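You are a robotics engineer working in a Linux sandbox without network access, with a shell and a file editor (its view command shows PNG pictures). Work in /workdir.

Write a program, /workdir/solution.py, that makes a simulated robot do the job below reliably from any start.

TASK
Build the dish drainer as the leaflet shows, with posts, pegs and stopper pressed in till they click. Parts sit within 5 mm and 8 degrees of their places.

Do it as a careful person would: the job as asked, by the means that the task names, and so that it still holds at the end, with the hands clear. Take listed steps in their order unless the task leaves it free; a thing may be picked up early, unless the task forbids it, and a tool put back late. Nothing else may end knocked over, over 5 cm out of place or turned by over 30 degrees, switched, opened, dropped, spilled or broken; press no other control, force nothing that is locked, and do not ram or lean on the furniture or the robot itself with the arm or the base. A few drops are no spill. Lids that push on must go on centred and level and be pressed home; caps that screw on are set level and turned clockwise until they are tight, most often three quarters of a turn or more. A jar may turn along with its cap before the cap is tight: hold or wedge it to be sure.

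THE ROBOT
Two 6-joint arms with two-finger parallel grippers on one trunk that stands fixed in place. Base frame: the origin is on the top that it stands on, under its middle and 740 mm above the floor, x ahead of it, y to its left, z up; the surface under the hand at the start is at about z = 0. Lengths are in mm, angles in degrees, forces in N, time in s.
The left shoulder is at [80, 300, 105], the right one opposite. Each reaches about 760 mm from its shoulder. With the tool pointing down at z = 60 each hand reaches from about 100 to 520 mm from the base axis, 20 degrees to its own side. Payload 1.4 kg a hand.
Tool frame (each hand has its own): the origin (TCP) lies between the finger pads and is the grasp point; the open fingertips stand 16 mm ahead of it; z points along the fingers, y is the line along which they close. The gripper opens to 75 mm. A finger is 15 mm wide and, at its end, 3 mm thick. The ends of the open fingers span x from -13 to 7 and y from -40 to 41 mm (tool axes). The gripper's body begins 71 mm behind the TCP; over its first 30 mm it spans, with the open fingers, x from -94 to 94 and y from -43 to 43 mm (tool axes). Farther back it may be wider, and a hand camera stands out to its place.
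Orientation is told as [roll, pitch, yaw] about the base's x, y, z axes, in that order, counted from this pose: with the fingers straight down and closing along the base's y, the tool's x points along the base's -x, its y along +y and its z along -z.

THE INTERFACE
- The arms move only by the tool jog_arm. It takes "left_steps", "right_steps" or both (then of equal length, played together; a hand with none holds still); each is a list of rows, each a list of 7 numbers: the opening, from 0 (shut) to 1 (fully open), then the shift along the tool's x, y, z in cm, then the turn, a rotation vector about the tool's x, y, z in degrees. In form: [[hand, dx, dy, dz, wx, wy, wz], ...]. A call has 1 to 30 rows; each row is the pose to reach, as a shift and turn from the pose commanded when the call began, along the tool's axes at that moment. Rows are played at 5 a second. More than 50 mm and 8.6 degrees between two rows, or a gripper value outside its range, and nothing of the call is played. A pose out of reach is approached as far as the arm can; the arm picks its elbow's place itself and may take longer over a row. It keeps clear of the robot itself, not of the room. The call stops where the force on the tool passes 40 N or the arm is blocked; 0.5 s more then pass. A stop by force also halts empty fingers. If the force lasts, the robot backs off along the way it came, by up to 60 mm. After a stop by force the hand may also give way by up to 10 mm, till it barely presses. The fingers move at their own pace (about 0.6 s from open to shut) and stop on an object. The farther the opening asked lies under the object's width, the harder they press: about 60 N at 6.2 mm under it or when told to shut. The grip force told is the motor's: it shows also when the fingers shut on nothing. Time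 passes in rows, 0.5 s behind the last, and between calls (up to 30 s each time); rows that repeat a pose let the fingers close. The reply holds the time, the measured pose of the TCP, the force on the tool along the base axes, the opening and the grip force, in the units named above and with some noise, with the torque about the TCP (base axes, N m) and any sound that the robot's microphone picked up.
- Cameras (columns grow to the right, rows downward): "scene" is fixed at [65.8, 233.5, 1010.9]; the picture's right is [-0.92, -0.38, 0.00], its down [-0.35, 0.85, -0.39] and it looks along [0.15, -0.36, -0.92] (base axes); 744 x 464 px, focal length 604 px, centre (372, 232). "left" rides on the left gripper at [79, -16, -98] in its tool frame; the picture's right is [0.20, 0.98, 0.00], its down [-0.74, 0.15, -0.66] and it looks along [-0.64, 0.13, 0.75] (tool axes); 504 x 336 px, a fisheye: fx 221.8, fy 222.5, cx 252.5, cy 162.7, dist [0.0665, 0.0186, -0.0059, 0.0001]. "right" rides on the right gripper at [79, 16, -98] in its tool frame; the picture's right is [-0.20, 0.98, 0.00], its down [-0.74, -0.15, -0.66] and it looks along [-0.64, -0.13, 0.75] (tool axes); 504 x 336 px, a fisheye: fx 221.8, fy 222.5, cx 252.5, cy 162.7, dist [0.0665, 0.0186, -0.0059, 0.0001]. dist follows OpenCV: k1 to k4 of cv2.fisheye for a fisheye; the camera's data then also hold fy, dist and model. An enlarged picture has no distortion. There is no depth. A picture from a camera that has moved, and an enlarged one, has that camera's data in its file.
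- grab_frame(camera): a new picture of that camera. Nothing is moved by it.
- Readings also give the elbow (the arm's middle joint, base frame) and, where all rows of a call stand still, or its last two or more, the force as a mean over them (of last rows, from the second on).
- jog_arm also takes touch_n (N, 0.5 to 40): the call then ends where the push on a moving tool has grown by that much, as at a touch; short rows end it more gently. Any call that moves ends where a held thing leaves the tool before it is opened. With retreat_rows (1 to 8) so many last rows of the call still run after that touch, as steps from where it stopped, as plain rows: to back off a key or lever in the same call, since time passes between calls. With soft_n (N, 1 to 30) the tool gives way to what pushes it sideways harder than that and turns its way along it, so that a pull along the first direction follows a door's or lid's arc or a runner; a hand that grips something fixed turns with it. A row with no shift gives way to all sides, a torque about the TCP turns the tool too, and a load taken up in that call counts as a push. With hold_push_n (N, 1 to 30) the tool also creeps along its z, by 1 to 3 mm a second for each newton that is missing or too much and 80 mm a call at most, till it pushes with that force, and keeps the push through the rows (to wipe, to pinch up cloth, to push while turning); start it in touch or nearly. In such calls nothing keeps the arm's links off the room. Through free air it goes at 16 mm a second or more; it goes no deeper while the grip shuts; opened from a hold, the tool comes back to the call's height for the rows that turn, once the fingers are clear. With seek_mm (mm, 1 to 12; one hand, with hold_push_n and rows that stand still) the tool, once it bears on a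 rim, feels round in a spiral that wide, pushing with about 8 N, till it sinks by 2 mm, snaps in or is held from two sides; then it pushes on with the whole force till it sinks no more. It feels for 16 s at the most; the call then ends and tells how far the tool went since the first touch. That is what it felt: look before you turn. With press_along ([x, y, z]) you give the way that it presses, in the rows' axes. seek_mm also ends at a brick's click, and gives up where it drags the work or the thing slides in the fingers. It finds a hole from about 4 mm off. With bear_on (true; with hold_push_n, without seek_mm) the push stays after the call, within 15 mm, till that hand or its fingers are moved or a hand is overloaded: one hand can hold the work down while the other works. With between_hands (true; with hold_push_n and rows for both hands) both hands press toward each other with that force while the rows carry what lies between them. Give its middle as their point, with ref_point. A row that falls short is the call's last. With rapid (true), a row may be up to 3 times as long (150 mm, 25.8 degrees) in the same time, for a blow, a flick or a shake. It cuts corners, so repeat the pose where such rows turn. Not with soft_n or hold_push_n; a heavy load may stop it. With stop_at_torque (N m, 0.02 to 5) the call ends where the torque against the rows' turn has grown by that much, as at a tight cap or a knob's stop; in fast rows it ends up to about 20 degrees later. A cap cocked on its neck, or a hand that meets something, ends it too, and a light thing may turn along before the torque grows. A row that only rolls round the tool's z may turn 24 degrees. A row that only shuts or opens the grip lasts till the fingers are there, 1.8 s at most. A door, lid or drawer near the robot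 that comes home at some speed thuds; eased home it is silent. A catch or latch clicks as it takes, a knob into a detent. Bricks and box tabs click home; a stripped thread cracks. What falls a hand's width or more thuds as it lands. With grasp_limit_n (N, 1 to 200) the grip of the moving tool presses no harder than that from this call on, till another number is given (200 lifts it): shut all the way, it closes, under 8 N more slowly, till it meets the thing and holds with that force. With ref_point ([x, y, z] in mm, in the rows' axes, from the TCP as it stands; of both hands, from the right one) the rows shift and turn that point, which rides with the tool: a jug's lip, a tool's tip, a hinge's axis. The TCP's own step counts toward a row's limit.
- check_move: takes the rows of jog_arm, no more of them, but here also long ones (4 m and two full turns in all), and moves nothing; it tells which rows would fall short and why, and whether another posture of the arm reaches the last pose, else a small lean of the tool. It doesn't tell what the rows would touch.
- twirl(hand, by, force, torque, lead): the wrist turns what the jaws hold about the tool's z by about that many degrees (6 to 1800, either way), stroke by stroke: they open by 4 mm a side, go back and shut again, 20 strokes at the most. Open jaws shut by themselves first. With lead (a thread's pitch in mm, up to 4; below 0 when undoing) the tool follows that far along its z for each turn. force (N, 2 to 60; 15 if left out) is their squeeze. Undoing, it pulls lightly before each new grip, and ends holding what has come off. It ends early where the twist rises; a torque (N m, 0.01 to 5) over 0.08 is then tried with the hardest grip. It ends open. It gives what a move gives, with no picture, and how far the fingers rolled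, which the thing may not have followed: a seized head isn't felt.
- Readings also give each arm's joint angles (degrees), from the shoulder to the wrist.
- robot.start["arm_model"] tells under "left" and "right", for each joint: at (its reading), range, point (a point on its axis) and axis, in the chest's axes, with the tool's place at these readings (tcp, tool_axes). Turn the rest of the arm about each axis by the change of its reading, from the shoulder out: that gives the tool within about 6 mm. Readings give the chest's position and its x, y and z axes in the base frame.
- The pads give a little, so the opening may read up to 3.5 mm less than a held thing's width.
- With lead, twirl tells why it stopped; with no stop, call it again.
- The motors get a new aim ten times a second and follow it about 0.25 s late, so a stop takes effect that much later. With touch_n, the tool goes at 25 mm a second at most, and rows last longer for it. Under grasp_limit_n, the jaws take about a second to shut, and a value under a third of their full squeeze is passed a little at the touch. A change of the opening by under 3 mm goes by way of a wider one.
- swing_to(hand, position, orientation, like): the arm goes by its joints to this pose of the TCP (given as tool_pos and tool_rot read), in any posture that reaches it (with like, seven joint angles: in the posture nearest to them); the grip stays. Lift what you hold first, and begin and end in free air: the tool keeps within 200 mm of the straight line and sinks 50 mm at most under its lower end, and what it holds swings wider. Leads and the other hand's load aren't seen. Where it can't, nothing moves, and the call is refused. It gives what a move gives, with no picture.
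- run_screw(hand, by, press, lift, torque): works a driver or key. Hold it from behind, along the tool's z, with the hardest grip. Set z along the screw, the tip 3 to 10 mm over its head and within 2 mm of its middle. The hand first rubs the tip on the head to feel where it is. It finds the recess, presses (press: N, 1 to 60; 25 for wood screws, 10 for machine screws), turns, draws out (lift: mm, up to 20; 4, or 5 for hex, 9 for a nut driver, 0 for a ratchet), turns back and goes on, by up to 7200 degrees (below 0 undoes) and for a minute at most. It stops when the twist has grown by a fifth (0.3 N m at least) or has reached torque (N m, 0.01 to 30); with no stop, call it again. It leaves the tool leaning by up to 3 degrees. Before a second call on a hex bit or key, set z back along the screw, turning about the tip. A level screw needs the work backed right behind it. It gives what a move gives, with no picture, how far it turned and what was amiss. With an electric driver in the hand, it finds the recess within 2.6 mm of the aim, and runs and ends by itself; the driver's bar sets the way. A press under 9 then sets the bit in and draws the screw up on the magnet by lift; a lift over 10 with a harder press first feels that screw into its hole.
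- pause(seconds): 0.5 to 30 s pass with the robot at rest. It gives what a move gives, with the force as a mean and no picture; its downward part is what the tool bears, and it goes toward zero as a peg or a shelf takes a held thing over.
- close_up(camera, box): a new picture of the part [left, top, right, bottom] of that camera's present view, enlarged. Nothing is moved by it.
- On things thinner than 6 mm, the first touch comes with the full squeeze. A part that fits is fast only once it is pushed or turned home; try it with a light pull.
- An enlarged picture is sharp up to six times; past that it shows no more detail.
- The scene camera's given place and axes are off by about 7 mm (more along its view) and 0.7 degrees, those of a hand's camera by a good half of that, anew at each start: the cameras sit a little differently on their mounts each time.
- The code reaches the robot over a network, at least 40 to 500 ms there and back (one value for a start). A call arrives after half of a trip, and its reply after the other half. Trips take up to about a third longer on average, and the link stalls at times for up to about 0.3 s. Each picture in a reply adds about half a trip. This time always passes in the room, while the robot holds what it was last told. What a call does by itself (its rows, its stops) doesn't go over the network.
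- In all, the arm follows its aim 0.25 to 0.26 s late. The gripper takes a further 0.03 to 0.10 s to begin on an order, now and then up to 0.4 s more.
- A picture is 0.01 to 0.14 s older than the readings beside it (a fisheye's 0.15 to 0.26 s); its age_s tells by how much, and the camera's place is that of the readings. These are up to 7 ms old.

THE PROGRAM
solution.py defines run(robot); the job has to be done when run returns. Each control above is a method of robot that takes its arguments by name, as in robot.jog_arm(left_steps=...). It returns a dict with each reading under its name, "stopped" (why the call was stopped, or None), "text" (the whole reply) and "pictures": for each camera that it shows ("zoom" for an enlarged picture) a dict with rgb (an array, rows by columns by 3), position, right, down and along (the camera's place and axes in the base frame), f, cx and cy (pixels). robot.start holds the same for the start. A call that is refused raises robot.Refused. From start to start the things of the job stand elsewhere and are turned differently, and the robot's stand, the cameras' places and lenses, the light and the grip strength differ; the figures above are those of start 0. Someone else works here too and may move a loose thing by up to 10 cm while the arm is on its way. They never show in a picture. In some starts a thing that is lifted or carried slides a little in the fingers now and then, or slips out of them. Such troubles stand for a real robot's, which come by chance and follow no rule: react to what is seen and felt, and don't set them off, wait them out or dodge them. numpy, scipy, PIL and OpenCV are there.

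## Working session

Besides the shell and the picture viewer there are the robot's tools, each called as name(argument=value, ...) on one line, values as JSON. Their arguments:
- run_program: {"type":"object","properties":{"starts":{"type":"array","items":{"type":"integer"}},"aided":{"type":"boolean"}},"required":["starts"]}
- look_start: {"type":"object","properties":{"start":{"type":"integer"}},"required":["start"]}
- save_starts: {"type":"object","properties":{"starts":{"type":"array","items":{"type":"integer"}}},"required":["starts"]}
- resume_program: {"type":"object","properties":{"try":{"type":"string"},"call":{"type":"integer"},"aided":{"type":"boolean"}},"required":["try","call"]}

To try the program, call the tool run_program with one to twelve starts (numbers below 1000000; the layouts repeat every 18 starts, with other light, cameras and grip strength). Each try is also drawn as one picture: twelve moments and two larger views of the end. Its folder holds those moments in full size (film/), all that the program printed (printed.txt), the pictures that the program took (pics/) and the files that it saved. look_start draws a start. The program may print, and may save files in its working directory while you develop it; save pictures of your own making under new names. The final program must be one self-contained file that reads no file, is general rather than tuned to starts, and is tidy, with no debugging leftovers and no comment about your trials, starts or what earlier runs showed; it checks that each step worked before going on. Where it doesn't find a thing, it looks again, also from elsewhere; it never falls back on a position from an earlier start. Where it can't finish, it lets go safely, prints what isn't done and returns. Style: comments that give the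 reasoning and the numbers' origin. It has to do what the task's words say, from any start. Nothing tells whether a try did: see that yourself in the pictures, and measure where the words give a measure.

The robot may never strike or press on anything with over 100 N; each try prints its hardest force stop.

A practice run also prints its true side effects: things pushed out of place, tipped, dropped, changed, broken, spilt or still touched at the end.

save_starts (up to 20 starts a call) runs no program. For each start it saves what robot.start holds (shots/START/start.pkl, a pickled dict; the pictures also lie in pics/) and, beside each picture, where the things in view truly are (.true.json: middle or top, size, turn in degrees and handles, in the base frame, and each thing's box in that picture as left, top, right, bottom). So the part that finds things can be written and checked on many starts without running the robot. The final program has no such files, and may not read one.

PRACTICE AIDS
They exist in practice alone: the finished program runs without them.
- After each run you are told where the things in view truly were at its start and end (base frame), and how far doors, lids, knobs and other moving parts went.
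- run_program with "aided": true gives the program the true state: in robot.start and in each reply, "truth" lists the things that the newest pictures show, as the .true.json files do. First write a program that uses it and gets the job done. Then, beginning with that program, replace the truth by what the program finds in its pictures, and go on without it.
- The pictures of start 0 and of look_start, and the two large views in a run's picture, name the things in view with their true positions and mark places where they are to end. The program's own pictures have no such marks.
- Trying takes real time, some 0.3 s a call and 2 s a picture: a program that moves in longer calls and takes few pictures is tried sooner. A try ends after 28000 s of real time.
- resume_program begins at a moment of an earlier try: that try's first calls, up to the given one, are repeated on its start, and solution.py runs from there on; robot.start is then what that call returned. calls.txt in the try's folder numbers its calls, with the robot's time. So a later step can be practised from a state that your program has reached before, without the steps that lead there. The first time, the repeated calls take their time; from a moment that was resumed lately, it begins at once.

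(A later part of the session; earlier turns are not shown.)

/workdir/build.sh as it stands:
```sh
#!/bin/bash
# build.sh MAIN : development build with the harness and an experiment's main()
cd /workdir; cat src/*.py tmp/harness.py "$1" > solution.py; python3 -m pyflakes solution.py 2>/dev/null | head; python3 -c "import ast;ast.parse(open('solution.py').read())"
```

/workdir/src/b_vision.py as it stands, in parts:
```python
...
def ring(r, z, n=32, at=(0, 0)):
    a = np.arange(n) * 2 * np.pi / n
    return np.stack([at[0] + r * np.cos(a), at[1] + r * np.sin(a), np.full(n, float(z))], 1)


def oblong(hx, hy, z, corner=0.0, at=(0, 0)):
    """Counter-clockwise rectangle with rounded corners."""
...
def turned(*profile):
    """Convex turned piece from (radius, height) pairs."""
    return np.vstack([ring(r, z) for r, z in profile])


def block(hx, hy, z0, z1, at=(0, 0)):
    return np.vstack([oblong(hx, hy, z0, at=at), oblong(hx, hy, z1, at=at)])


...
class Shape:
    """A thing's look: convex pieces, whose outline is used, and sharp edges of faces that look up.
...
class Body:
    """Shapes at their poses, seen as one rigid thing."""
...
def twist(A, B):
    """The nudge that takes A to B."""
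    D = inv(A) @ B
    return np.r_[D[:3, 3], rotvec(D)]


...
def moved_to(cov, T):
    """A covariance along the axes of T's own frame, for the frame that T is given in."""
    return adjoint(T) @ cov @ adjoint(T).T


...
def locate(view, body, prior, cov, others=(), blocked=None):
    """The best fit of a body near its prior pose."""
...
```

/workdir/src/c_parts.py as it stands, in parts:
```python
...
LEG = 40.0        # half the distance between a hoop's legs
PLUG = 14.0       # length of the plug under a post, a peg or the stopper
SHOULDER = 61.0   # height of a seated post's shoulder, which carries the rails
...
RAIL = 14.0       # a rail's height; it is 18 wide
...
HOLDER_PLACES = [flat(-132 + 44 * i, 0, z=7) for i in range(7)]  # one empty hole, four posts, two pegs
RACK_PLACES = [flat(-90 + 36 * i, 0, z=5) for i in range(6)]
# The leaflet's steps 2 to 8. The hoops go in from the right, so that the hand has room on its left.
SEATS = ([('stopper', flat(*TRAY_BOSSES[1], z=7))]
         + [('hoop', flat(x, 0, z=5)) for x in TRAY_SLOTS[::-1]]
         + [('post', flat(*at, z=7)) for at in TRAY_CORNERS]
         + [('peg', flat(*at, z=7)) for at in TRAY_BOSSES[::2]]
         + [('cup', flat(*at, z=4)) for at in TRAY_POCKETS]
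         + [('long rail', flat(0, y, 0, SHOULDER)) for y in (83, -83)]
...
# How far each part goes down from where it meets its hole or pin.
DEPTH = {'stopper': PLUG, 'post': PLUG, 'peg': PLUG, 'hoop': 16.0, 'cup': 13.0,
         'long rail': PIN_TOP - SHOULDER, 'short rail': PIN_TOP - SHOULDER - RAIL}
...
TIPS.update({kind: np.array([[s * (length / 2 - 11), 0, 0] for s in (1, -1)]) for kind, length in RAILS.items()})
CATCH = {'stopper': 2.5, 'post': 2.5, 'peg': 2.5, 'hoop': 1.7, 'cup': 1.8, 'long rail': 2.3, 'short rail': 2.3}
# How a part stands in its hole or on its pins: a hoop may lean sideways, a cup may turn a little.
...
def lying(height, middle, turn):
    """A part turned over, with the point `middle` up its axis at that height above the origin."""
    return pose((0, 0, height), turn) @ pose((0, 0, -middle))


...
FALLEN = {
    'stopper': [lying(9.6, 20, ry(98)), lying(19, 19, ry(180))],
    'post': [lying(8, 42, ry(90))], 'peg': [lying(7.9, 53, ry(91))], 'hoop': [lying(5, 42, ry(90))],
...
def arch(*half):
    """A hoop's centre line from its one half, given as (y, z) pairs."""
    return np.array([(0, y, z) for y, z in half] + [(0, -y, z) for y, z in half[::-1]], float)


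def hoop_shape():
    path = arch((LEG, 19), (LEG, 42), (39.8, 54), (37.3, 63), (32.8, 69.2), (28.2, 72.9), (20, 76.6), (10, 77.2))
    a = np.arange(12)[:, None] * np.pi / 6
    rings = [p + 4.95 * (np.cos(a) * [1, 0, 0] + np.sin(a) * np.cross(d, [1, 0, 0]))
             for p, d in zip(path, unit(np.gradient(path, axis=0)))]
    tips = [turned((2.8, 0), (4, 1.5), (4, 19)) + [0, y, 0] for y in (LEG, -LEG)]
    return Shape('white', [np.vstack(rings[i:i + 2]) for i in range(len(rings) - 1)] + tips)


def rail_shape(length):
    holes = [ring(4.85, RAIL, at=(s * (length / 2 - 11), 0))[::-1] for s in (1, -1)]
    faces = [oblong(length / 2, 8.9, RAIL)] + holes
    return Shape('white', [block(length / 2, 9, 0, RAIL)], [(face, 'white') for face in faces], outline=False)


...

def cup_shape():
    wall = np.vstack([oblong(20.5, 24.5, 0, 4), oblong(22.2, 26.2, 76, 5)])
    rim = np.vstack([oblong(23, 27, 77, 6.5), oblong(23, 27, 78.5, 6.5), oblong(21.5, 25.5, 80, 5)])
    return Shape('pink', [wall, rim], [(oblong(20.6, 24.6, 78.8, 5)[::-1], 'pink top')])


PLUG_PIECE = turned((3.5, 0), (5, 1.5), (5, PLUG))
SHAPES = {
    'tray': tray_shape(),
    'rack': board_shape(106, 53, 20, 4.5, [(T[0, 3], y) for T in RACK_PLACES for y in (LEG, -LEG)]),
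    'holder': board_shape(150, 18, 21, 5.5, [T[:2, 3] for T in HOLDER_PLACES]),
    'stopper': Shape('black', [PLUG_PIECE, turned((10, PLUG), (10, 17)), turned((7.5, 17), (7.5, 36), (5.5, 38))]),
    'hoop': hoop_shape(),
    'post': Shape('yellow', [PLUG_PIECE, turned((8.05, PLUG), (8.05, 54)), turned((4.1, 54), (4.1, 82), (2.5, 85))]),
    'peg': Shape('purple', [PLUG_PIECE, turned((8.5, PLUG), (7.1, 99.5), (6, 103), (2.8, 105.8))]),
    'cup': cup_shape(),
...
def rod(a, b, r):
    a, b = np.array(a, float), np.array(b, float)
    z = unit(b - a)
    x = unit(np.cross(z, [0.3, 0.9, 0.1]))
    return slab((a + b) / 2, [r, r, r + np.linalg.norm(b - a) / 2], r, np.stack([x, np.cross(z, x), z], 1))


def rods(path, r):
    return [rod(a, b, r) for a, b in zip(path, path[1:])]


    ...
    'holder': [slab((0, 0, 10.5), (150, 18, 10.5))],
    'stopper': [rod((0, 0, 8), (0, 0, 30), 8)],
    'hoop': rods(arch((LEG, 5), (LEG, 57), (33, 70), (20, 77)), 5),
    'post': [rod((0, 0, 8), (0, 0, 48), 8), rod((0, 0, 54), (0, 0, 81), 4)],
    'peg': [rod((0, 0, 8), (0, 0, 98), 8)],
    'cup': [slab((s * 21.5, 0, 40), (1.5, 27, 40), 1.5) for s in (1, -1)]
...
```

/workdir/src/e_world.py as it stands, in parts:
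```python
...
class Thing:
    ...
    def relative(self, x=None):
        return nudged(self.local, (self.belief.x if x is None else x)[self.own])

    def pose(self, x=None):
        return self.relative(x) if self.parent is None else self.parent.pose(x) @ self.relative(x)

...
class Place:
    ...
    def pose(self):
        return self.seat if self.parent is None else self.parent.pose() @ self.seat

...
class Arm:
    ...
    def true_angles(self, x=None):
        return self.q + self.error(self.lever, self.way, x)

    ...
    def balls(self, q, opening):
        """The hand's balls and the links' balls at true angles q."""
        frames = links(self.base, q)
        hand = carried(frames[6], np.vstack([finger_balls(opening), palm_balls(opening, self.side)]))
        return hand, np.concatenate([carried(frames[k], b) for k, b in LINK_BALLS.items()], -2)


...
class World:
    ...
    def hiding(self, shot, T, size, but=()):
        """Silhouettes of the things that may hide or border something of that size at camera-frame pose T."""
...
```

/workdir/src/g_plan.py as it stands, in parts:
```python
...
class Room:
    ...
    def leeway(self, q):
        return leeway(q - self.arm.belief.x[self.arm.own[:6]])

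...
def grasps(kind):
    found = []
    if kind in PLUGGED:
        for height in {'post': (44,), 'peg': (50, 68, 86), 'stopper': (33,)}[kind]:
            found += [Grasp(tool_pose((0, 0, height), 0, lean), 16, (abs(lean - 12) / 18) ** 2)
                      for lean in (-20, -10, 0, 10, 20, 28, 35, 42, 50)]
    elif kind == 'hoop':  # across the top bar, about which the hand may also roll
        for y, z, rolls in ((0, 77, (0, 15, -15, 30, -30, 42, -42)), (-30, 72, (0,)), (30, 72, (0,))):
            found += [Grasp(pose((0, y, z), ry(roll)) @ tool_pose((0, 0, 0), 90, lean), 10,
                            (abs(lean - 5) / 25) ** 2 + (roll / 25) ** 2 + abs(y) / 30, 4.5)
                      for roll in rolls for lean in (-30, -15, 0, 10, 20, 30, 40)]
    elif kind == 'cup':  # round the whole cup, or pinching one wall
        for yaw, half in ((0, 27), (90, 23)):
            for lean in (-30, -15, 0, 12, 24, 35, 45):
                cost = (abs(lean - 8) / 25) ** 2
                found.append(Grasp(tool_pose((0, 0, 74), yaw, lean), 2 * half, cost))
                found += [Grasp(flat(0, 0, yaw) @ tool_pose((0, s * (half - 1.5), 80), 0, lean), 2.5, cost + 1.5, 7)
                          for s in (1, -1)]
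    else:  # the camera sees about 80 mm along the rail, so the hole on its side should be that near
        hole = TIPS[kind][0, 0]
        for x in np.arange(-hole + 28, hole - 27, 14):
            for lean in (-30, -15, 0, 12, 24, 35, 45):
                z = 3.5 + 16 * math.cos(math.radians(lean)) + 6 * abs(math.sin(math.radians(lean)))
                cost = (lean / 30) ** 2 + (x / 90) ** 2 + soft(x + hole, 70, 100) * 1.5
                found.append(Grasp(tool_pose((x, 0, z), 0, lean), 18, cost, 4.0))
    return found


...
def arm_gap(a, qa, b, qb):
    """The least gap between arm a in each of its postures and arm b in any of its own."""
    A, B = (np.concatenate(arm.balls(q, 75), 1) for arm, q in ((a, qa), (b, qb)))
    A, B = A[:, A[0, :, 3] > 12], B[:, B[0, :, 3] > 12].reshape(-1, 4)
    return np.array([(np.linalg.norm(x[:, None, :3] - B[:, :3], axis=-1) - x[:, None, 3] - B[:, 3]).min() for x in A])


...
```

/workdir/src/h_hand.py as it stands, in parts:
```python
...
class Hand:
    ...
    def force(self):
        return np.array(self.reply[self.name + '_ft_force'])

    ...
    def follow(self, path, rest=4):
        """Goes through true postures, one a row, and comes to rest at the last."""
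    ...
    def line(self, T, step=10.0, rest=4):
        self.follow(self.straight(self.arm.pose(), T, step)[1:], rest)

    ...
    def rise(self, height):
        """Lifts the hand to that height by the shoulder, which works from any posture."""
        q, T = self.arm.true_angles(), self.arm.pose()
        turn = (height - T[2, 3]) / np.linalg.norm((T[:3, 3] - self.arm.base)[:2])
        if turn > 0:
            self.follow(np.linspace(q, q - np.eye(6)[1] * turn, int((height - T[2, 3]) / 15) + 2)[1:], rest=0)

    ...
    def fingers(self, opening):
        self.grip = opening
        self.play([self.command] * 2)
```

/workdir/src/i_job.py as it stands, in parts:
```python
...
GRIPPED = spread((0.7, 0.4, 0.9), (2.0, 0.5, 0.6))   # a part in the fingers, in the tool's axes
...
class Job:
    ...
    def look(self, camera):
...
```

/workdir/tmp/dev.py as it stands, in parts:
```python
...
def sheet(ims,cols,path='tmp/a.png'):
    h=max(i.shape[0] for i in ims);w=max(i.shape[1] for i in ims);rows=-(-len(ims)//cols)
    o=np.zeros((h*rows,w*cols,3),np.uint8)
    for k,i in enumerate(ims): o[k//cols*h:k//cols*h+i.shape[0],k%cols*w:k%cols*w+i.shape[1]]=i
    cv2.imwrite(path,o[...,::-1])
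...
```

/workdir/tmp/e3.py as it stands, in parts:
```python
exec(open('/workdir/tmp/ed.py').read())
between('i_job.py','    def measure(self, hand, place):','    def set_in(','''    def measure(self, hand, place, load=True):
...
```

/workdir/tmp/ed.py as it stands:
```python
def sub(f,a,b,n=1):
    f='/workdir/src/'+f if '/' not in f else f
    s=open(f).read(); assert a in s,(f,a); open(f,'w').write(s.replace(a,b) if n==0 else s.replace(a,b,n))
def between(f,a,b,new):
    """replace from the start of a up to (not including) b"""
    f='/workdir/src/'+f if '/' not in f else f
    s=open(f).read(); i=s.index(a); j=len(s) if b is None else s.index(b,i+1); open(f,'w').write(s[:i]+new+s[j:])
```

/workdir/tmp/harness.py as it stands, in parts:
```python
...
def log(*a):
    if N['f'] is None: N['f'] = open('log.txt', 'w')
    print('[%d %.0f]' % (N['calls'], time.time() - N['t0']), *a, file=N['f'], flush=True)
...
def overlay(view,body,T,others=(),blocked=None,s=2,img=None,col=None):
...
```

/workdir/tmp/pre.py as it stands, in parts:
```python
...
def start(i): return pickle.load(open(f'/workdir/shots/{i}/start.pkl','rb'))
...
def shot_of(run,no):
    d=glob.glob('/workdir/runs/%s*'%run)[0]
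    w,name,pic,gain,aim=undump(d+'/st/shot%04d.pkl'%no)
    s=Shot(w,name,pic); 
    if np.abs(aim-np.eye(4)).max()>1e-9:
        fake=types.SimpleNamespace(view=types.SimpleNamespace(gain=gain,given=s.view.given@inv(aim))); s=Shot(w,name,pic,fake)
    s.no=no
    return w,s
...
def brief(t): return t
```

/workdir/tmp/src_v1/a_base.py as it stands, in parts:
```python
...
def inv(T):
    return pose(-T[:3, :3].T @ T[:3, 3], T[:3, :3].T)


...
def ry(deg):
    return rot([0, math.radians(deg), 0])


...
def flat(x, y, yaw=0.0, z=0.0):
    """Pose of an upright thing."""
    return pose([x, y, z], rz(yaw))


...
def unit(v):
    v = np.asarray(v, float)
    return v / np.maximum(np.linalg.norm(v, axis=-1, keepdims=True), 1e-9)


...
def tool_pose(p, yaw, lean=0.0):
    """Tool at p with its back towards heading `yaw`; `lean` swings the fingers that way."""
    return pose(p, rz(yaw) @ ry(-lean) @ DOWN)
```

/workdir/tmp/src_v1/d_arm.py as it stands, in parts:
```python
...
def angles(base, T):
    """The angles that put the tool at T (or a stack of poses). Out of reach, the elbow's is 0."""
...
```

```bash
cd /workdir; cat > tmp/e1.py <<'E'
exec(open('/workdir/tmp/ed.py').read())
between('c_parts.py','def hoop_shape','def rail_shape','''def hoop_shape():
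    path = arch((LEG, 15.3), (LEG, 40), (39.9, 52), (37.1, 61), (33, 67.2), (28.2, 71.4), (20, 74.9), (10, 75.5))
    a = np.arange(12)[:, None] * np.pi / 6
    rings = [p + 4.85 * (np.cos(a) * [1, 0, 0] + np.sin(a) * np.cross(d, [1, 0, 0]))
             for p, d in zip(path, unit(np.gradient(path, axis=0)))]
    tips = [turned((3, 0), (3.7, 2.5), (3.7, 15.3)) + [0, y, 0] for y in (LEG, -LEG)]
    return Shape('white', [np.vstack(rings[i:i + 2]) for i in range(len(rings) - 1)] + tips)


''')
between('c_parts.py','def cup_shape','SHAPES = {','''def cup_shape():
    wall = np.vstack([oblong(18.7, 22.8, 0, 5), oblong(20.5, 24.6, 2.5, 7), oblong(23.1, 27, 79, 7), oblong(22.1, 26, 80, 6)])
    return Shape('pink', [wall], [(oblong(20.6, 24.6, 78.8, 5)[::-1], 'pink top')])


PLUG_PIECE = turned((3.8, 0), (5, 1.9), (5, PLUG))
''')
sub('c_parts.py',"turned((10, PLUG), (10, 17)), turned((7.5, 17), (7.5, 36), (5.5, 38))","turned((10.5, PLUG), (10.5, 18)), turned((7.2, 18), (7.2, 36), (6, 38))")
sub('c_parts.py',"turned((8.05, PLUG), (8.05, 54))","turned((8, PLUG), (8, 54))")
sub('c_parts.py',"(7.1, 99.5)","(7, 99.5)")
sub('c_parts.py',"flat(-90 + 36 * i, 0, z=5)","flat(-90 + 36 * i, 0, z=7)")
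sub('c_parts.py',"flat(x, 0, z=5)","flat(x, 0, z=7)")
sub('c_parts.py',"flat(*at, z=4)","flat(*at, z=5)")
sub('c_parts.py',"'hoop': 16.0, 'cup': 13.0","'hoop': PLUG, 'cup': 12.0")
sub('c_parts.py',"PLUG = 14.0       # length of the plug under a post, a peg or the stopper","PLUG = 14.0       # length of the plug under a post, a peg, the stopper or a hoop's leg")
sub('c_parts.py',"{'stopper': 2.5, 'post': 2.5, 'peg': 2.5, 'hoop': 1.7, 'cup': 1.8,","{'stopper': 2.2, 'post': 2.2, 'peg': 2.2, 'hoop': 1.6, 'cup': 2.2,")
sub('c_parts.py',"lying(9.6, 20, ry(98))","lying(10, 20, ry(100.4))")
sub('c_parts.py',"arch((LEG, 5), (LEG, 57), (33, 70), (20, 77))","arch((LEG, 5), (LEG, 55), (33, 68), (20, 75))")
sub('c_parts.py',"'stopper': [rod((0, 0, 8), (0, 0, 30), 8)],","'stopper': [rod((0, 0, 5), (0, 0, 12), 5), rod((0, 0, 20), (0, 0, 31), 7.2)]\n               + rods(ring(8.5, 16, 8)[[*range(8), 0]], 2),")
sub('c_parts.py',"'post': [rod((0, 0, 8), (0, 0, 48), 8),","'post': [rod((0, 0, 5), (0, 0, 12), 5), rod((0, 0, 20), (0, 0, 48), 8),")
sub('c_parts.py',"'peg': [rod((0, 0, 8), (0, 0, 98), 8)]","'peg': [rod((0, 0, 5), (0, 0, 12), 5), rod((0, 0, 20), (0, 0, 98), 8)]")
sub('g_plan.py',"((0, 77, (0, 15, -15, 30, -30, 42, -42)), (-30, 72, (0,)), (30, 72, (0,)))","((0, 75, (0, 15, -15, 30, -30, 42, -42)), (-30, 70, (0,)), (30, 70, (0,)))")
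E
python3 tmp/e1.py
cat > tmp/m6.py <<'E'
def main(robot):
    job=Job(robot); w=job.world; L,R=job.hands['left'],job.hands['right']
    for h in (L,R): h.rise(230)
    # part frame in the air; the giver holds its plug from the side, the taker comes along its axis
    def go(h,T):
        q=angles(h.arm.base,T); log(h.name,np.degrees(q))
        h.follow(np.linspace(h.arm.true_angles(),q,16)[1:],rest=2)
    GA=tool_pose((0,0,6),0,90)@pose((0,0,-8)); GB=tool_pose((0,0,33),0,5)
    best=None; rng=np.random.default_rng(0)
    for k in range(6000):
        Tp=pose((330,0,260),Rotation.random(random_state=k).as_matrix()); s=flat(0,0,rng.choice([60,90,120,-60,-90,-120]))
        qa,qb=angles(L.arm.base,Tp@GA),angles(R.arm.base,Tp@s@GB)
        c=min(leeway(qa),leeway(qb))
        if c>15 and (best is None or c>best[0]):
            g=arm_gap(L.arm,qa[None],R.arm,qb[None])[0]
            if g>15: best=c,Tp,s,g
    c,Tp,s,g=best; log(c,g,Tp)
    L.grip=10; R.grip=27
    go(L,Tp@GA); go(R,Tp@s@GB@pose((0,0,-70)))
    rows=[[27/75,0,0,d/10,0,0,0] for d in range(5,110,5)]
    log(robot.check_move(right_steps=rows)['text'])
    for d in (30,10,0):
        try: R.line(Tp@s@GB@pose((0,0,-d)))
        except Trouble as e: log('trouble',e)
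        log(d,brief(R.reply['text']),twist(R.arm.pose(),Tp@s@GB),R.force(),L.force())
        if d in (30,0):
            for n in ('right','left'): job.look(n)
    R.fingers(14); log(brief(R.reply['text']))
    L.fingers(24); log(brief(R.reply['text']))
    L.line(L.arm.pose()@pose((0,0,-40))); log(brief(L.reply['text']))
E
./build.sh tmp/m6.py
```

```text
(no output)
```

run_program(starts=[0], aided=true)

```text
start 0: the program ran to its end; ended at 4 s after 2 calls; force stops 0; side effects: none; picture: runs/018_start0/film.png
truly, at the start (base frame, mm): drip tray middle [406.0, -110.0, 11.0], turned -93.0 degrees; plate hoop middle [303.0, -387.0, 47.0], turned 8.0 degrees; plate hoop middle [339.0, -382.0, 47.0], turned 8.0 degrees; plate hoop middle [375.0, -377.0, 47.0], turned 8.0 degrees; plate hoop middle [410.0, -372.0, 47.0], turned 8.0 degrees; plate hoop middle [446.0, -367.0, 47.0], turned 8.0 degrees; plate hoop middle [482.0, -362.0, 47.0], turned 8.0 degrees; cutlery cup middle [122.0, -25.0, 40.0], turned -28.0 degrees; cutlery cup middle [116.0, -112.0, 40.0], turned -62.0 degrees; long rail middle [231.0, -123.0, 7.0], turned -90.0 degrees; short rail middle [414.0, 89.0, 7.0], turned -6.0 degrees; long rail middle [267.0, -110.0, 7.0], turned -90.0 degrees; short rail middle [396.0, 134.0, 7.0], turned 0.0 degrees; corner post middle [230.0, 187.0, 50.0], turned 94.0 degrees; corner post middle [274.0, 190.0, 50.0], turned 94.0 degrees; corner post middle [318.0, 193.0, 50.0], turned 94.0 degrees
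truly, at the end (base frame, mm): drip tray middle [406.0, -110.0, 11.0], turned -93.0 degrees; plate hoop middle [303.0, -387.0, 47.0], turned 8.0 degrees; plate hoop middle [339.0, -382.0, 47.0], turned 8.0 degrees; plate hoop middle [375.0, -377.0, 47.0], turned 8.0 degrees; plate hoop middle [410.0, -372.0, 47.0], turned 8.0 degrees; plate hoop middle [446.0, -367.0, 47.0], turned 8.0 degrees; plate hoop middle [482.0, -362.0, 47.0], turned 8.0 degrees; cutlery cup middle [122.0, -25.0, 40.0], turned -28.0 degrees; cutlery cup middle [116.0, -112.0, 40.0], turned -62.0 degrees; long rail middle [231.0, -123.0, 7.0], turned -90.0 degrees; short rail middle [414.0, 89.0, 7.0], turned -6.0 degrees; long rail middle [267.0, -110.0, 7.0], turned -90.0 degrees; short rail middle [396.0, 134.0, 7.0], turned 0.0 degrees; corner post middle [230.0, 187.0, 50.0], turned 94.0 degrees; corner post middle [274.0, 190.0, 50.0], turned 94.0 degrees; corner post middle [318.0, 193.0, 50.0], turned 94.0 degrees
Traceback (most recent call last):
  File "solution.py", line 2137, in run
    try: main(spy)
         ~~~~^^^^^
  File "solution.py", line 2157, in main
    c,Tp,s,g=best; log(c,g,Tp)
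    ^^^^^^^^
TypeError: cannot unpack non-iterable NoneType object
```

```bash
cd /workdir; cat > tmp/q.py <<'E'
exec(open('/workdir/tmp/pre.py').read())
w=World(start(0)); L,R=w.arms['left'],w.arms['right']
def pair(qa,oa,qb,ob):
    A,B=np.vstack(L.balls(qa,oa)),np.vstack(R.balls(qb,ob))
    d=np.linalg.norm(A[:,None,:3]-B[:,:3],axis=-1)-A[:,None,3]-B[:,3]
    return d.min(), d[A[:,3]>12].min(), d[:,B[:,3]>12].min()
for la in (90,-90,120,-120):
  for lb in (10,-10):
    for s in (0,45,90,135,180):
        GA=tool_pose((0,0,6),0,la)@pose((0,0,-8)); GB=flat(0,0,s)@tool_pose((0,0,33),0,lb)
        Tp=np.tile(pose((330,0,260)),(4000,1,1)); Tp[:,:3,:3]=Rotation.random(4000,random_state=1).as_matrix()
        qa,qb=angles(L.base,Tp@GA),angles(R.base,Tp@GB); c=np.minimum(leeway(qa),leeway(qb)); k=c.argmax()
        print(la,lb,s,round(c[k]),np.round(pair(qa[k],10,qb[k],27)),Tp[k,:3,2],np.degrees(qa[k]).round(),np.degrees(qb[k]).round())
E
python3 tmp/q.py
```

```text
90 10 0 42 [-4. -4. -4.] [-0.08 -0.84  0.54] [-69.  -6.  91.  35. -45.  32.] [ 25.  -5.  83.  60. -37.  75.]
90 10 45 54 [-4.  5.  5.] [-0.5  -0.68  0.53] [-56. -19. 104.  27.  -4.  53.] [ 41. -21.  98.  41.  -2.  64.]
90 10 90 57 [-3. 24. 26.] [-0.5  -0.68  0.53] [-56. -19. 104.  27.  -4.  53.] [ 43. -21.  98.  36.  -6.  21.]
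90 10 135 57 [-4. 15. 15.] [-0.5  -0.68  0.53] [-56. -19. 104.  27.  -4.  53.] [ 45. -21.  98.  36. -11. -22.]
90 10 180 51 [ 2. 20. 21.] [-0.5  -0.68  0.53] [-56. -19. 104.  27.  -4.  53.] [ 47. -22.  98.  42. -15. -67.]
90 -10 0 36 [ 3. 29. 29.] [-0.35 -0.88  0.33] [-73.  -4. 122. -36. -52.  77.] [ 22.  -9.  98.  34. -52.  61.]
90 -10 45 55 [-3. 32. 33.] [-0.51 -0.76  0.4 ] [-61. -18. 106.  23. -18.  58.] [ 29. -14.  94.  42. -33.  51.]
90 -10 90 53 [-2. 21. 24.] [-0.52 -0.77  0.38] [-56. -11.  88.  49.  -4.  59.] [ 34. -13.  88.  48. -25.  26.]
90 -10 135 52 [-15. -15. -15.] [-0.53 -0.76  0.38] [-62. -19. 109.  18. -19.  60.] [ 51. -16.  90.  48.   1. -28.]
90 -10 180 59 [-15. -15. -15.] [-0.48 -0.79  0.38] [-59. -14.  94.  40. -12.  57.] [ 56. -21.  99.  39.   6. -59.]
-90 10 0 35 [ 7. 21. 21.] [-0.97 -0.23  0.09] [-27.  -1.  84.  53.  42. -62.] [ 75. -13. 121. -18.  53. -58.]
-90 10 45 30 [ 3. 20. 20.] [-0.66 -0.28  0.7 ] [-23.  10.  76.  70.  58. -81.] [ 63.  -4.  74.  68.  18. -65.]
-90 10 90 23 [ 4. 33. 33.] [-0.92  0.06  0.39] [-23.  18.  65.  79.  65. -46.] [ 76.   6.  77.  74.  55. -88.]
-90 10 135 16 [ 2. 40. 40.] [ 0.02 -0.99  0.14] [-70.  -3. 128. -48. -72. -85.] [ 19.  -6. 107.  20. -61. 101.]
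-90 10 180 26 [-18. -18. -18.] [-0.95 -0.32 -0.04] [-26. -11. 121. -15.  45. -84.] [ 70. -19. 135. -30.  61.  90.]
-90 -10 0 36 [-17. -17. -17.] [-0.87 -0.49  0.05] [-33. -11.  93.  44.  25. -76.] [ 74. -15. 113.   6.  52. -47.]
-90 -10 45 34 [ 2. 10. 10.] [-0.83 -0.49  0.27] [-30.  -7.  91.  48.  33. -84.] [ 75. -13. 111.  15.  52. -84.]
-90 -10 90 17 [ 4. 40. 41.] [-0.66 -0.28  0.7 ] [-23.  10.  76.  70.  58. -81.] [  72.   -5.   84.   64.   42. -101.]
-90 -10 135 14 [ 2. 39. 56.] [-0.23 -0.87  0.44] [ -65.   -4.  136.  -58.  -53. -104.] [ 20.  -7. 101.  36. -57.  94.]
-90 -10 180 26 [ 7. 25. 25.] [-0.76 -0.65  0.03] [-38. -20. 134. -25.  12. -92.] [ 35. -28. 134. -14. -15.  88.]
120 10 0 39 [ 5. 53. 53.] [ 0.   -0.91  0.41] [-64. -19. 117.   1. -26.  53.] [ 21.  -4.  89.  50. -49.  74.]
120 10 45 49 [-1. 46. 56.] [-0.48 -0.79  0.38] [-41. -22. 112.  16.  31.  62.] [ 36. -25. 110.  26. -11.  69.]
120 10 90 55 [ 1. 44. 55.] [-0.3  -0.87  0.38] [-43. -16.  97.  36.  26.  54.] [ 29. -20. 106.  23. -32.  36.]
120 10 135 50 [ 0. 44. 56.] [-0.3  -0.87  0.38] [-43. -16.  97.  36.  26.  54.] [ 31. -21. 107.  21. -38.  -6.]
120 10 180 49 [ 5. 49. 61.] [-0.52 -0.77  0.38] [-38. -18. 105.  27.  39.  64.] [ 44. -28. 111.  24. -19. -54.]
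120 -10 0 33 [ 5. 50. 63.] [-0.24 -0.85  0.47] [-55. -24. 125.  -9.  -4.  55.] [ 21.  -4.  91.  48. -55.  76.]
120 -10 45 49 [-0. 44. 59.] [-0.48 -0.79  0.38] [-41. -22. 112.  16.  31.  62.] [ 26. -14.  98.  37. -38.  61.]
120 -10 90 49 [ 1. 44. 52.] [-0.52 -0.77  0.38] [-38. -18. 105.  27.  39.  64.] [ 34. -13.  88.  48. -25.  26.]
120 -10 135 49 [-1. 37. 43.] [-0.52 -0.77  0.38] [-38. -18. 105.  27.  39.  64.] [ 45. -14.  86.  51.  -8. -12.]
120 -10 180 55 [ 5. 39. 44.] [-0.3  -0.87  0.38] [-43. -16.  97.  36.  26.  54.] [ 44. -18.  93.  47. -16. -54.]
-120 10 0 29 [ 6. 54. 64.] [-0.87 -0.49  0.05] [-24.  10.  75.  63.  59. -56.] [ 68. -24. 130. -19.  30. -59.]
-120 10 45 24 [ 7. 50. 64.] [-0.88 -0.46  0.11] [-24.  14.  70.  71.  61. -53.] [ 69. -23. 126.  -3.  32. -94.]
-120 10 90 9 [10. 50. 66.] [-0.39 -0.92 -0.03] [-32.  11.  58.  89.  26. -99.] [  34.  -26.  137.  -18.  -43. -109.]
-120 10 135 17 [ 6. 50. 64.] [ 0.02 -0.99  0.14] [-53. -16. 139. -41. -25. -91.] [ 19.  -6. 107.  20. -61. 101.]
-120 10 180 24 [ 7. 54. 54.] [-0.76 -0.65  0.03] [-24.  -2. 121. -32.  55. -94.] [ 52. -32. 136. -13.  21.  89.]
-120 -10 0 35 [ 7. 50. 50.] [-0.71 -0.71  0.05] [-26.  -8. 106.  18.  49. -83.] [ 67. -24. 124.  -2.  31. -66.]
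-120 -10 45 26 [ 6. 50. 61.] [-0.67 -0.74 -0.07] [-30.   5.  71.  72.  34. -75.] [ 67. -22. 135. -28.  29. -86.]
-120 -10 90 12 [10. 50. 63.] [-0.39 -0.92 -0.03] [-32.  11.  58.  89.  26. -99.] [  49.  -26.  143.  -32.   -8. -106.]
-120 -10 135 8 [ 7. 50. 64.] [-0.22 -0.88  0.43] [ -44.   -6.  142.  -61.   -4. -110.] [ 20.  -8. 104.  31. -58. 102.]
-120 -10 180 28 [ 6. 54. 63.] [-0.5  -0.87 -0.06] [-31. -11. 133. -41.  29. -86.] [ 23. -15. 128. -25. -47.  80.]
```

```bash
cd /workdir; cat > tmp/m6.py <<'E'
def main(robot):
    job=Job(robot); w=job.world; L,R=job.hands['left'],job.hands['right']
    for h in (L,R): h.rise(230)
    def go(h,T):
        q=angles(h.arm.base,T); log(h.name,np.degrees(q))
        h.follow(np.linspace(h.arm.true_angles(),q,16)[1:],rest=2)
    GA=tool_pose((0,0,6),0,105)@pose((0,0,-8)); GB=flat(0,0,180)@tool_pose((0,0,33),0,10)
    Tp=np.tile(pose((330,0,260)),(4000,1,1)); Tp[:,:3,:3]=Rotation.random(4000,random_state=1).as_matrix()
    Tp=Tp[np.minimum(leeway(angles(L.arm.base,Tp@GA)),leeway(angles(R.arm.base,Tp@GB))).argmax()]
    L.grip=10; R.grip=27
    go(L,Tp@GA); go(R,Tp@GB@pose((0,0,-70)))
    rows=[[27/75,0,0,d/10,0,0,0] for d in range(5,130,5)]
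    log(robot.check_move(right_steps=rows)['text'])
    for d in (30,10,0):
        try: R.line(Tp@GB@pose((0,0,-d)))
        except Trouble as e: log('trouble',e)
        log(d,brief(R.reply['text']),twist(R.arm.pose(),Tp@GB),R.force(),L.force())
        if d in (30,0):
            for n in ('right','left'): job.look(n)
    R.fingers(14); log(brief(R.reply['text']))
    L.fingers(24); log(brief(L.reply['text']))
    L.line(L.arm.pose()@pose((0,0,-40))); log(brief(L.reply['text']))
E
./build.sh tmp/m6.py
```

```text
(no output)
```

run_program(starts=[0], aided=true)

```text
start 0: the program ran to its end; ended at 37 s after 16 calls; force stops 0; side effects: none; picture: runs/019_start0/film.png
truly, at the start (base frame, mm): drip tray middle [406.0, -110.0, 11.0], turned -93.0 degrees; plate hoop middle [303.0, -387.0, 47.0], turned 8.0 degrees; plate hoop middle [339.0, -382.0, 47.0], turned 8.0 degrees; plate hoop middle [375.0, -377.0, 47.0], turned 8.0 degrees; plate hoop middle [410.0, -372.0, 47.0], turned 8.0 degrees; plate hoop middle [446.0, -367.0, 47.0], turned 8.0 degrees; plate hoop middle [482.0, -362.0, 47.0], turned 8.0 degrees; cutlery cup middle [122.0, -25.0, 40.0], turned -28.0 degrees; cutlery cup middle [116.0, -112.0, 40.0], turned -62.0 degrees; long rail middle [231.0, -123.0, 7.0], turned -90.0 degrees; short rail middle [414.0, 89.0, 7.0], turned -6.0 degrees; long rail middle [267.0, -110.0, 7.0], turned -90.0 degrees; short rail middle [396.0, 134.0, 7.0], turned 0.0 degrees; corner post middle [230.0, 187.0, 50.0], turned 94.0 degrees; corner post middle [274.0, 190.0, 50.0], turned 94.0 degrees; corner post middle [318.0, 193.0, 50.0], turned 94.0 degrees
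truly, at the end (base frame, mm): drip tray middle [406.0, -110.0, 11.0], turned -93.0 degrees; plate hoop middle [303.0, -387.0, 47.0], turned 8.0 degrees; plate hoop middle [339.0, -382.0, 47.0], turned 8.0 degrees; plate hoop middle [375.0, -377.0, 47.0], turned 8.0 degrees; plate hoop middle [410.0, -372.0, 47.0], turned 8.0 degrees; plate hoop middle [446.0, -367.0, 47.0], turned 8.0 degrees; plate hoop middle [482.0, -362.0, 47.0], turned 8.0 degrees; cutlery cup middle [122.0, -25.0, 40.0], turned -28.0 degrees; cutlery cup middle [116.0, -112.0, 40.0], turned -62.0 degrees; long rail middle [231.0, -123.0, 7.0], turned -90.0 degrees; short rail middle [414.0, 89.0, 7.0], turned -6.0 degrees; long rail middle [267.0, -110.0, 7.0], turned -90.0 degrees; short rail middle [396.0, 134.0, 7.0], turned 0.0 degrees; corner post middle [230.0, 187.0, 50.0], turned 94.0 degrees; corner post middle [274.0, 190.0, 50.0], turned 94.0 degrees; corner post middle [318.0, 193.0, 50.0], turned 94.0 degrees
```

```bash
cd /workdir; cut -c1-1500 runs/019*/log.txt; ls runs/019*/pics; python3 -c "
import cv2,glob,numpy as np
fs=[f for f in sorted(glob.glob('runs/019*/pics/*.png')) if '000' not in f]
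i=[cv2.imread(f) for f in fs]; cv2.imwrite('tmp/a.png',np.vstack([np.hstack(i[:2]),np.hstack(i[2:4])]))"
```

```text
[2 4] left [-50.44 -20.07 104.35  28.16   8.65  60.99]
[3 7] right [ 32.4  -39.06 110.15  39.33 -33.09 -66.19]
[6 13] every row is in reach
[7 15]    lag [-0.04  0.12 -0.33  0.06  0.14 -0.31] [ 1.  1. -1. -1.  1.  1.] band [0.11 0.22 0.32 0.39 0.41 0.54] bias [-0.01  0.04 -0.12  0.02  0.05 -0.11] [-0.5 -1.  -0.6]
[7 15] 30  [-0.3  -2.31 29.76  0.    0.   -0.01] [-0.5 -1.  -0.6] [ 1.5 -2.1  2.1]
[10 20]    lag [-0.21 -0.13  0.   -0.01 -0.38 -0.22] [ 1.  1. -1. -1.  1.  1.] band [0.07 0.2  0.32 0.39 0.33 0.49] bias [-0.09 -0.   -0.12  0.02 -0.08 -0.19] [-1.3 -1.6 -1.9]
[10 20] 10  [-0.47 -0.79  9.25  0.   -0.   -0.  ] [-1.3 -1.6 -1.9] [ 1.5 -2.1  2.1]
[11 22]    lag [ 0.03 -0.13  0.04 -0.04 -0.04  0.01] [ 1.  1. -1. -1.  1.  1.] band [0.08 0.17 0.31 0.4  0.32 0.5 ] bias [-0.07 -0.05 -0.1   0.   -0.1  -0.18] [-1.  -1.  -0.8]
[11 22] 0  [-0.73 -0.23 -0.41  0.   -0.   -0.  ] [-1.  -1.  -0.8] [ 1.5 -2.1  2.1]
[14 27] 
[15 31] 
[16 34]    lag [ 0.01 -0.54 -0.23  3.36 -2.03 -0.49] [ 1. -1.  1.  1.  1.  1.] band [0.12 0.2  0.25 0.4  0.38 0.6 ] bias [0. 0. 0. 0. 0. 0.] [  5.7 -14.8  -1.6]
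[16 34] 
000_left.json
000_left.png
000_right.json
000_right.png
000_scene.json
000_scene.png
010_right.json
010_right.png
011_left.json
011_left.png
015_right.json
015_right.png
016_left.json
016_left.png
```

View /workdir/tmp/a.png

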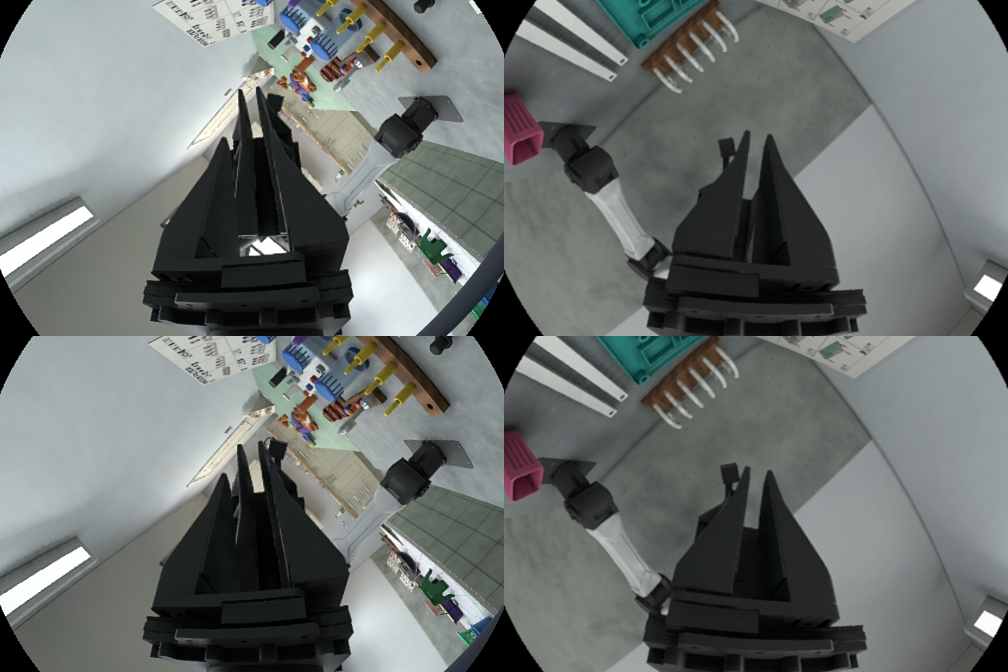

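```bash
cd /workdir
cat > tmp/q.py <<'E'
exec(open('/workdir/tmp/pre.py').read())
def rail2(length,top):
    holes = [ring(4.85, RAIL, at=(s * (length / 2 - 11), 0))[::-1] for s in (1, -1)]
    faces = ([oblong(length / 2, 8.9, RAIL)] if top else []) + holes
    return Shape('white', [block(length / 2, 9, 0, RAIL)], [(face, 'white') for face in faces])
ims=[]
for no in (185,189,204):
  for sh in (SHAPES['long rail'],rail2(308,False)):
    w,s=shot_of('017',no); part=w.arms['left'].held
    T=inv(s.pose())@part.pose(); oth=w.hiding(s,T,200,[part])
    f=locate(s.view,Body(sh),T,moved_to(GRIPPED,inv(part.relative()))*2,oth,s.blocked)
    print(no,f.share,f.count,twist(T,f.T)*[1,1,1,57,57,57])
    ims.append(overlay(s.view,Body(sh),f.T,oth,s.blocked,5)[200:1250,1050:1650])
sheet(ims,3)
E
python3 tmp/q.py
```

```text
185 1.0 31 [ 0.41 -3.22  0.97 -1.47  0.87 -1.59]
185 0.9838709677419355 61 [ 1.21 -3.88  0.07 -1.26  0.94 -1.99]
189 0.967741935483871 30 [-0.16 -0.81 -0.28 -0.24  0.24 -0.36]
189 1.0 62 [ 0.79 -0.92 -1.26  0.22  0.32 -0.59]
204 0.9130434782608695 21 [-0.08  0.07 -0.09  0.08  0.09  0.06]
204 1.0 57 [ 1.06  1.43 -1.98  1.12  0.67  0.42]
```

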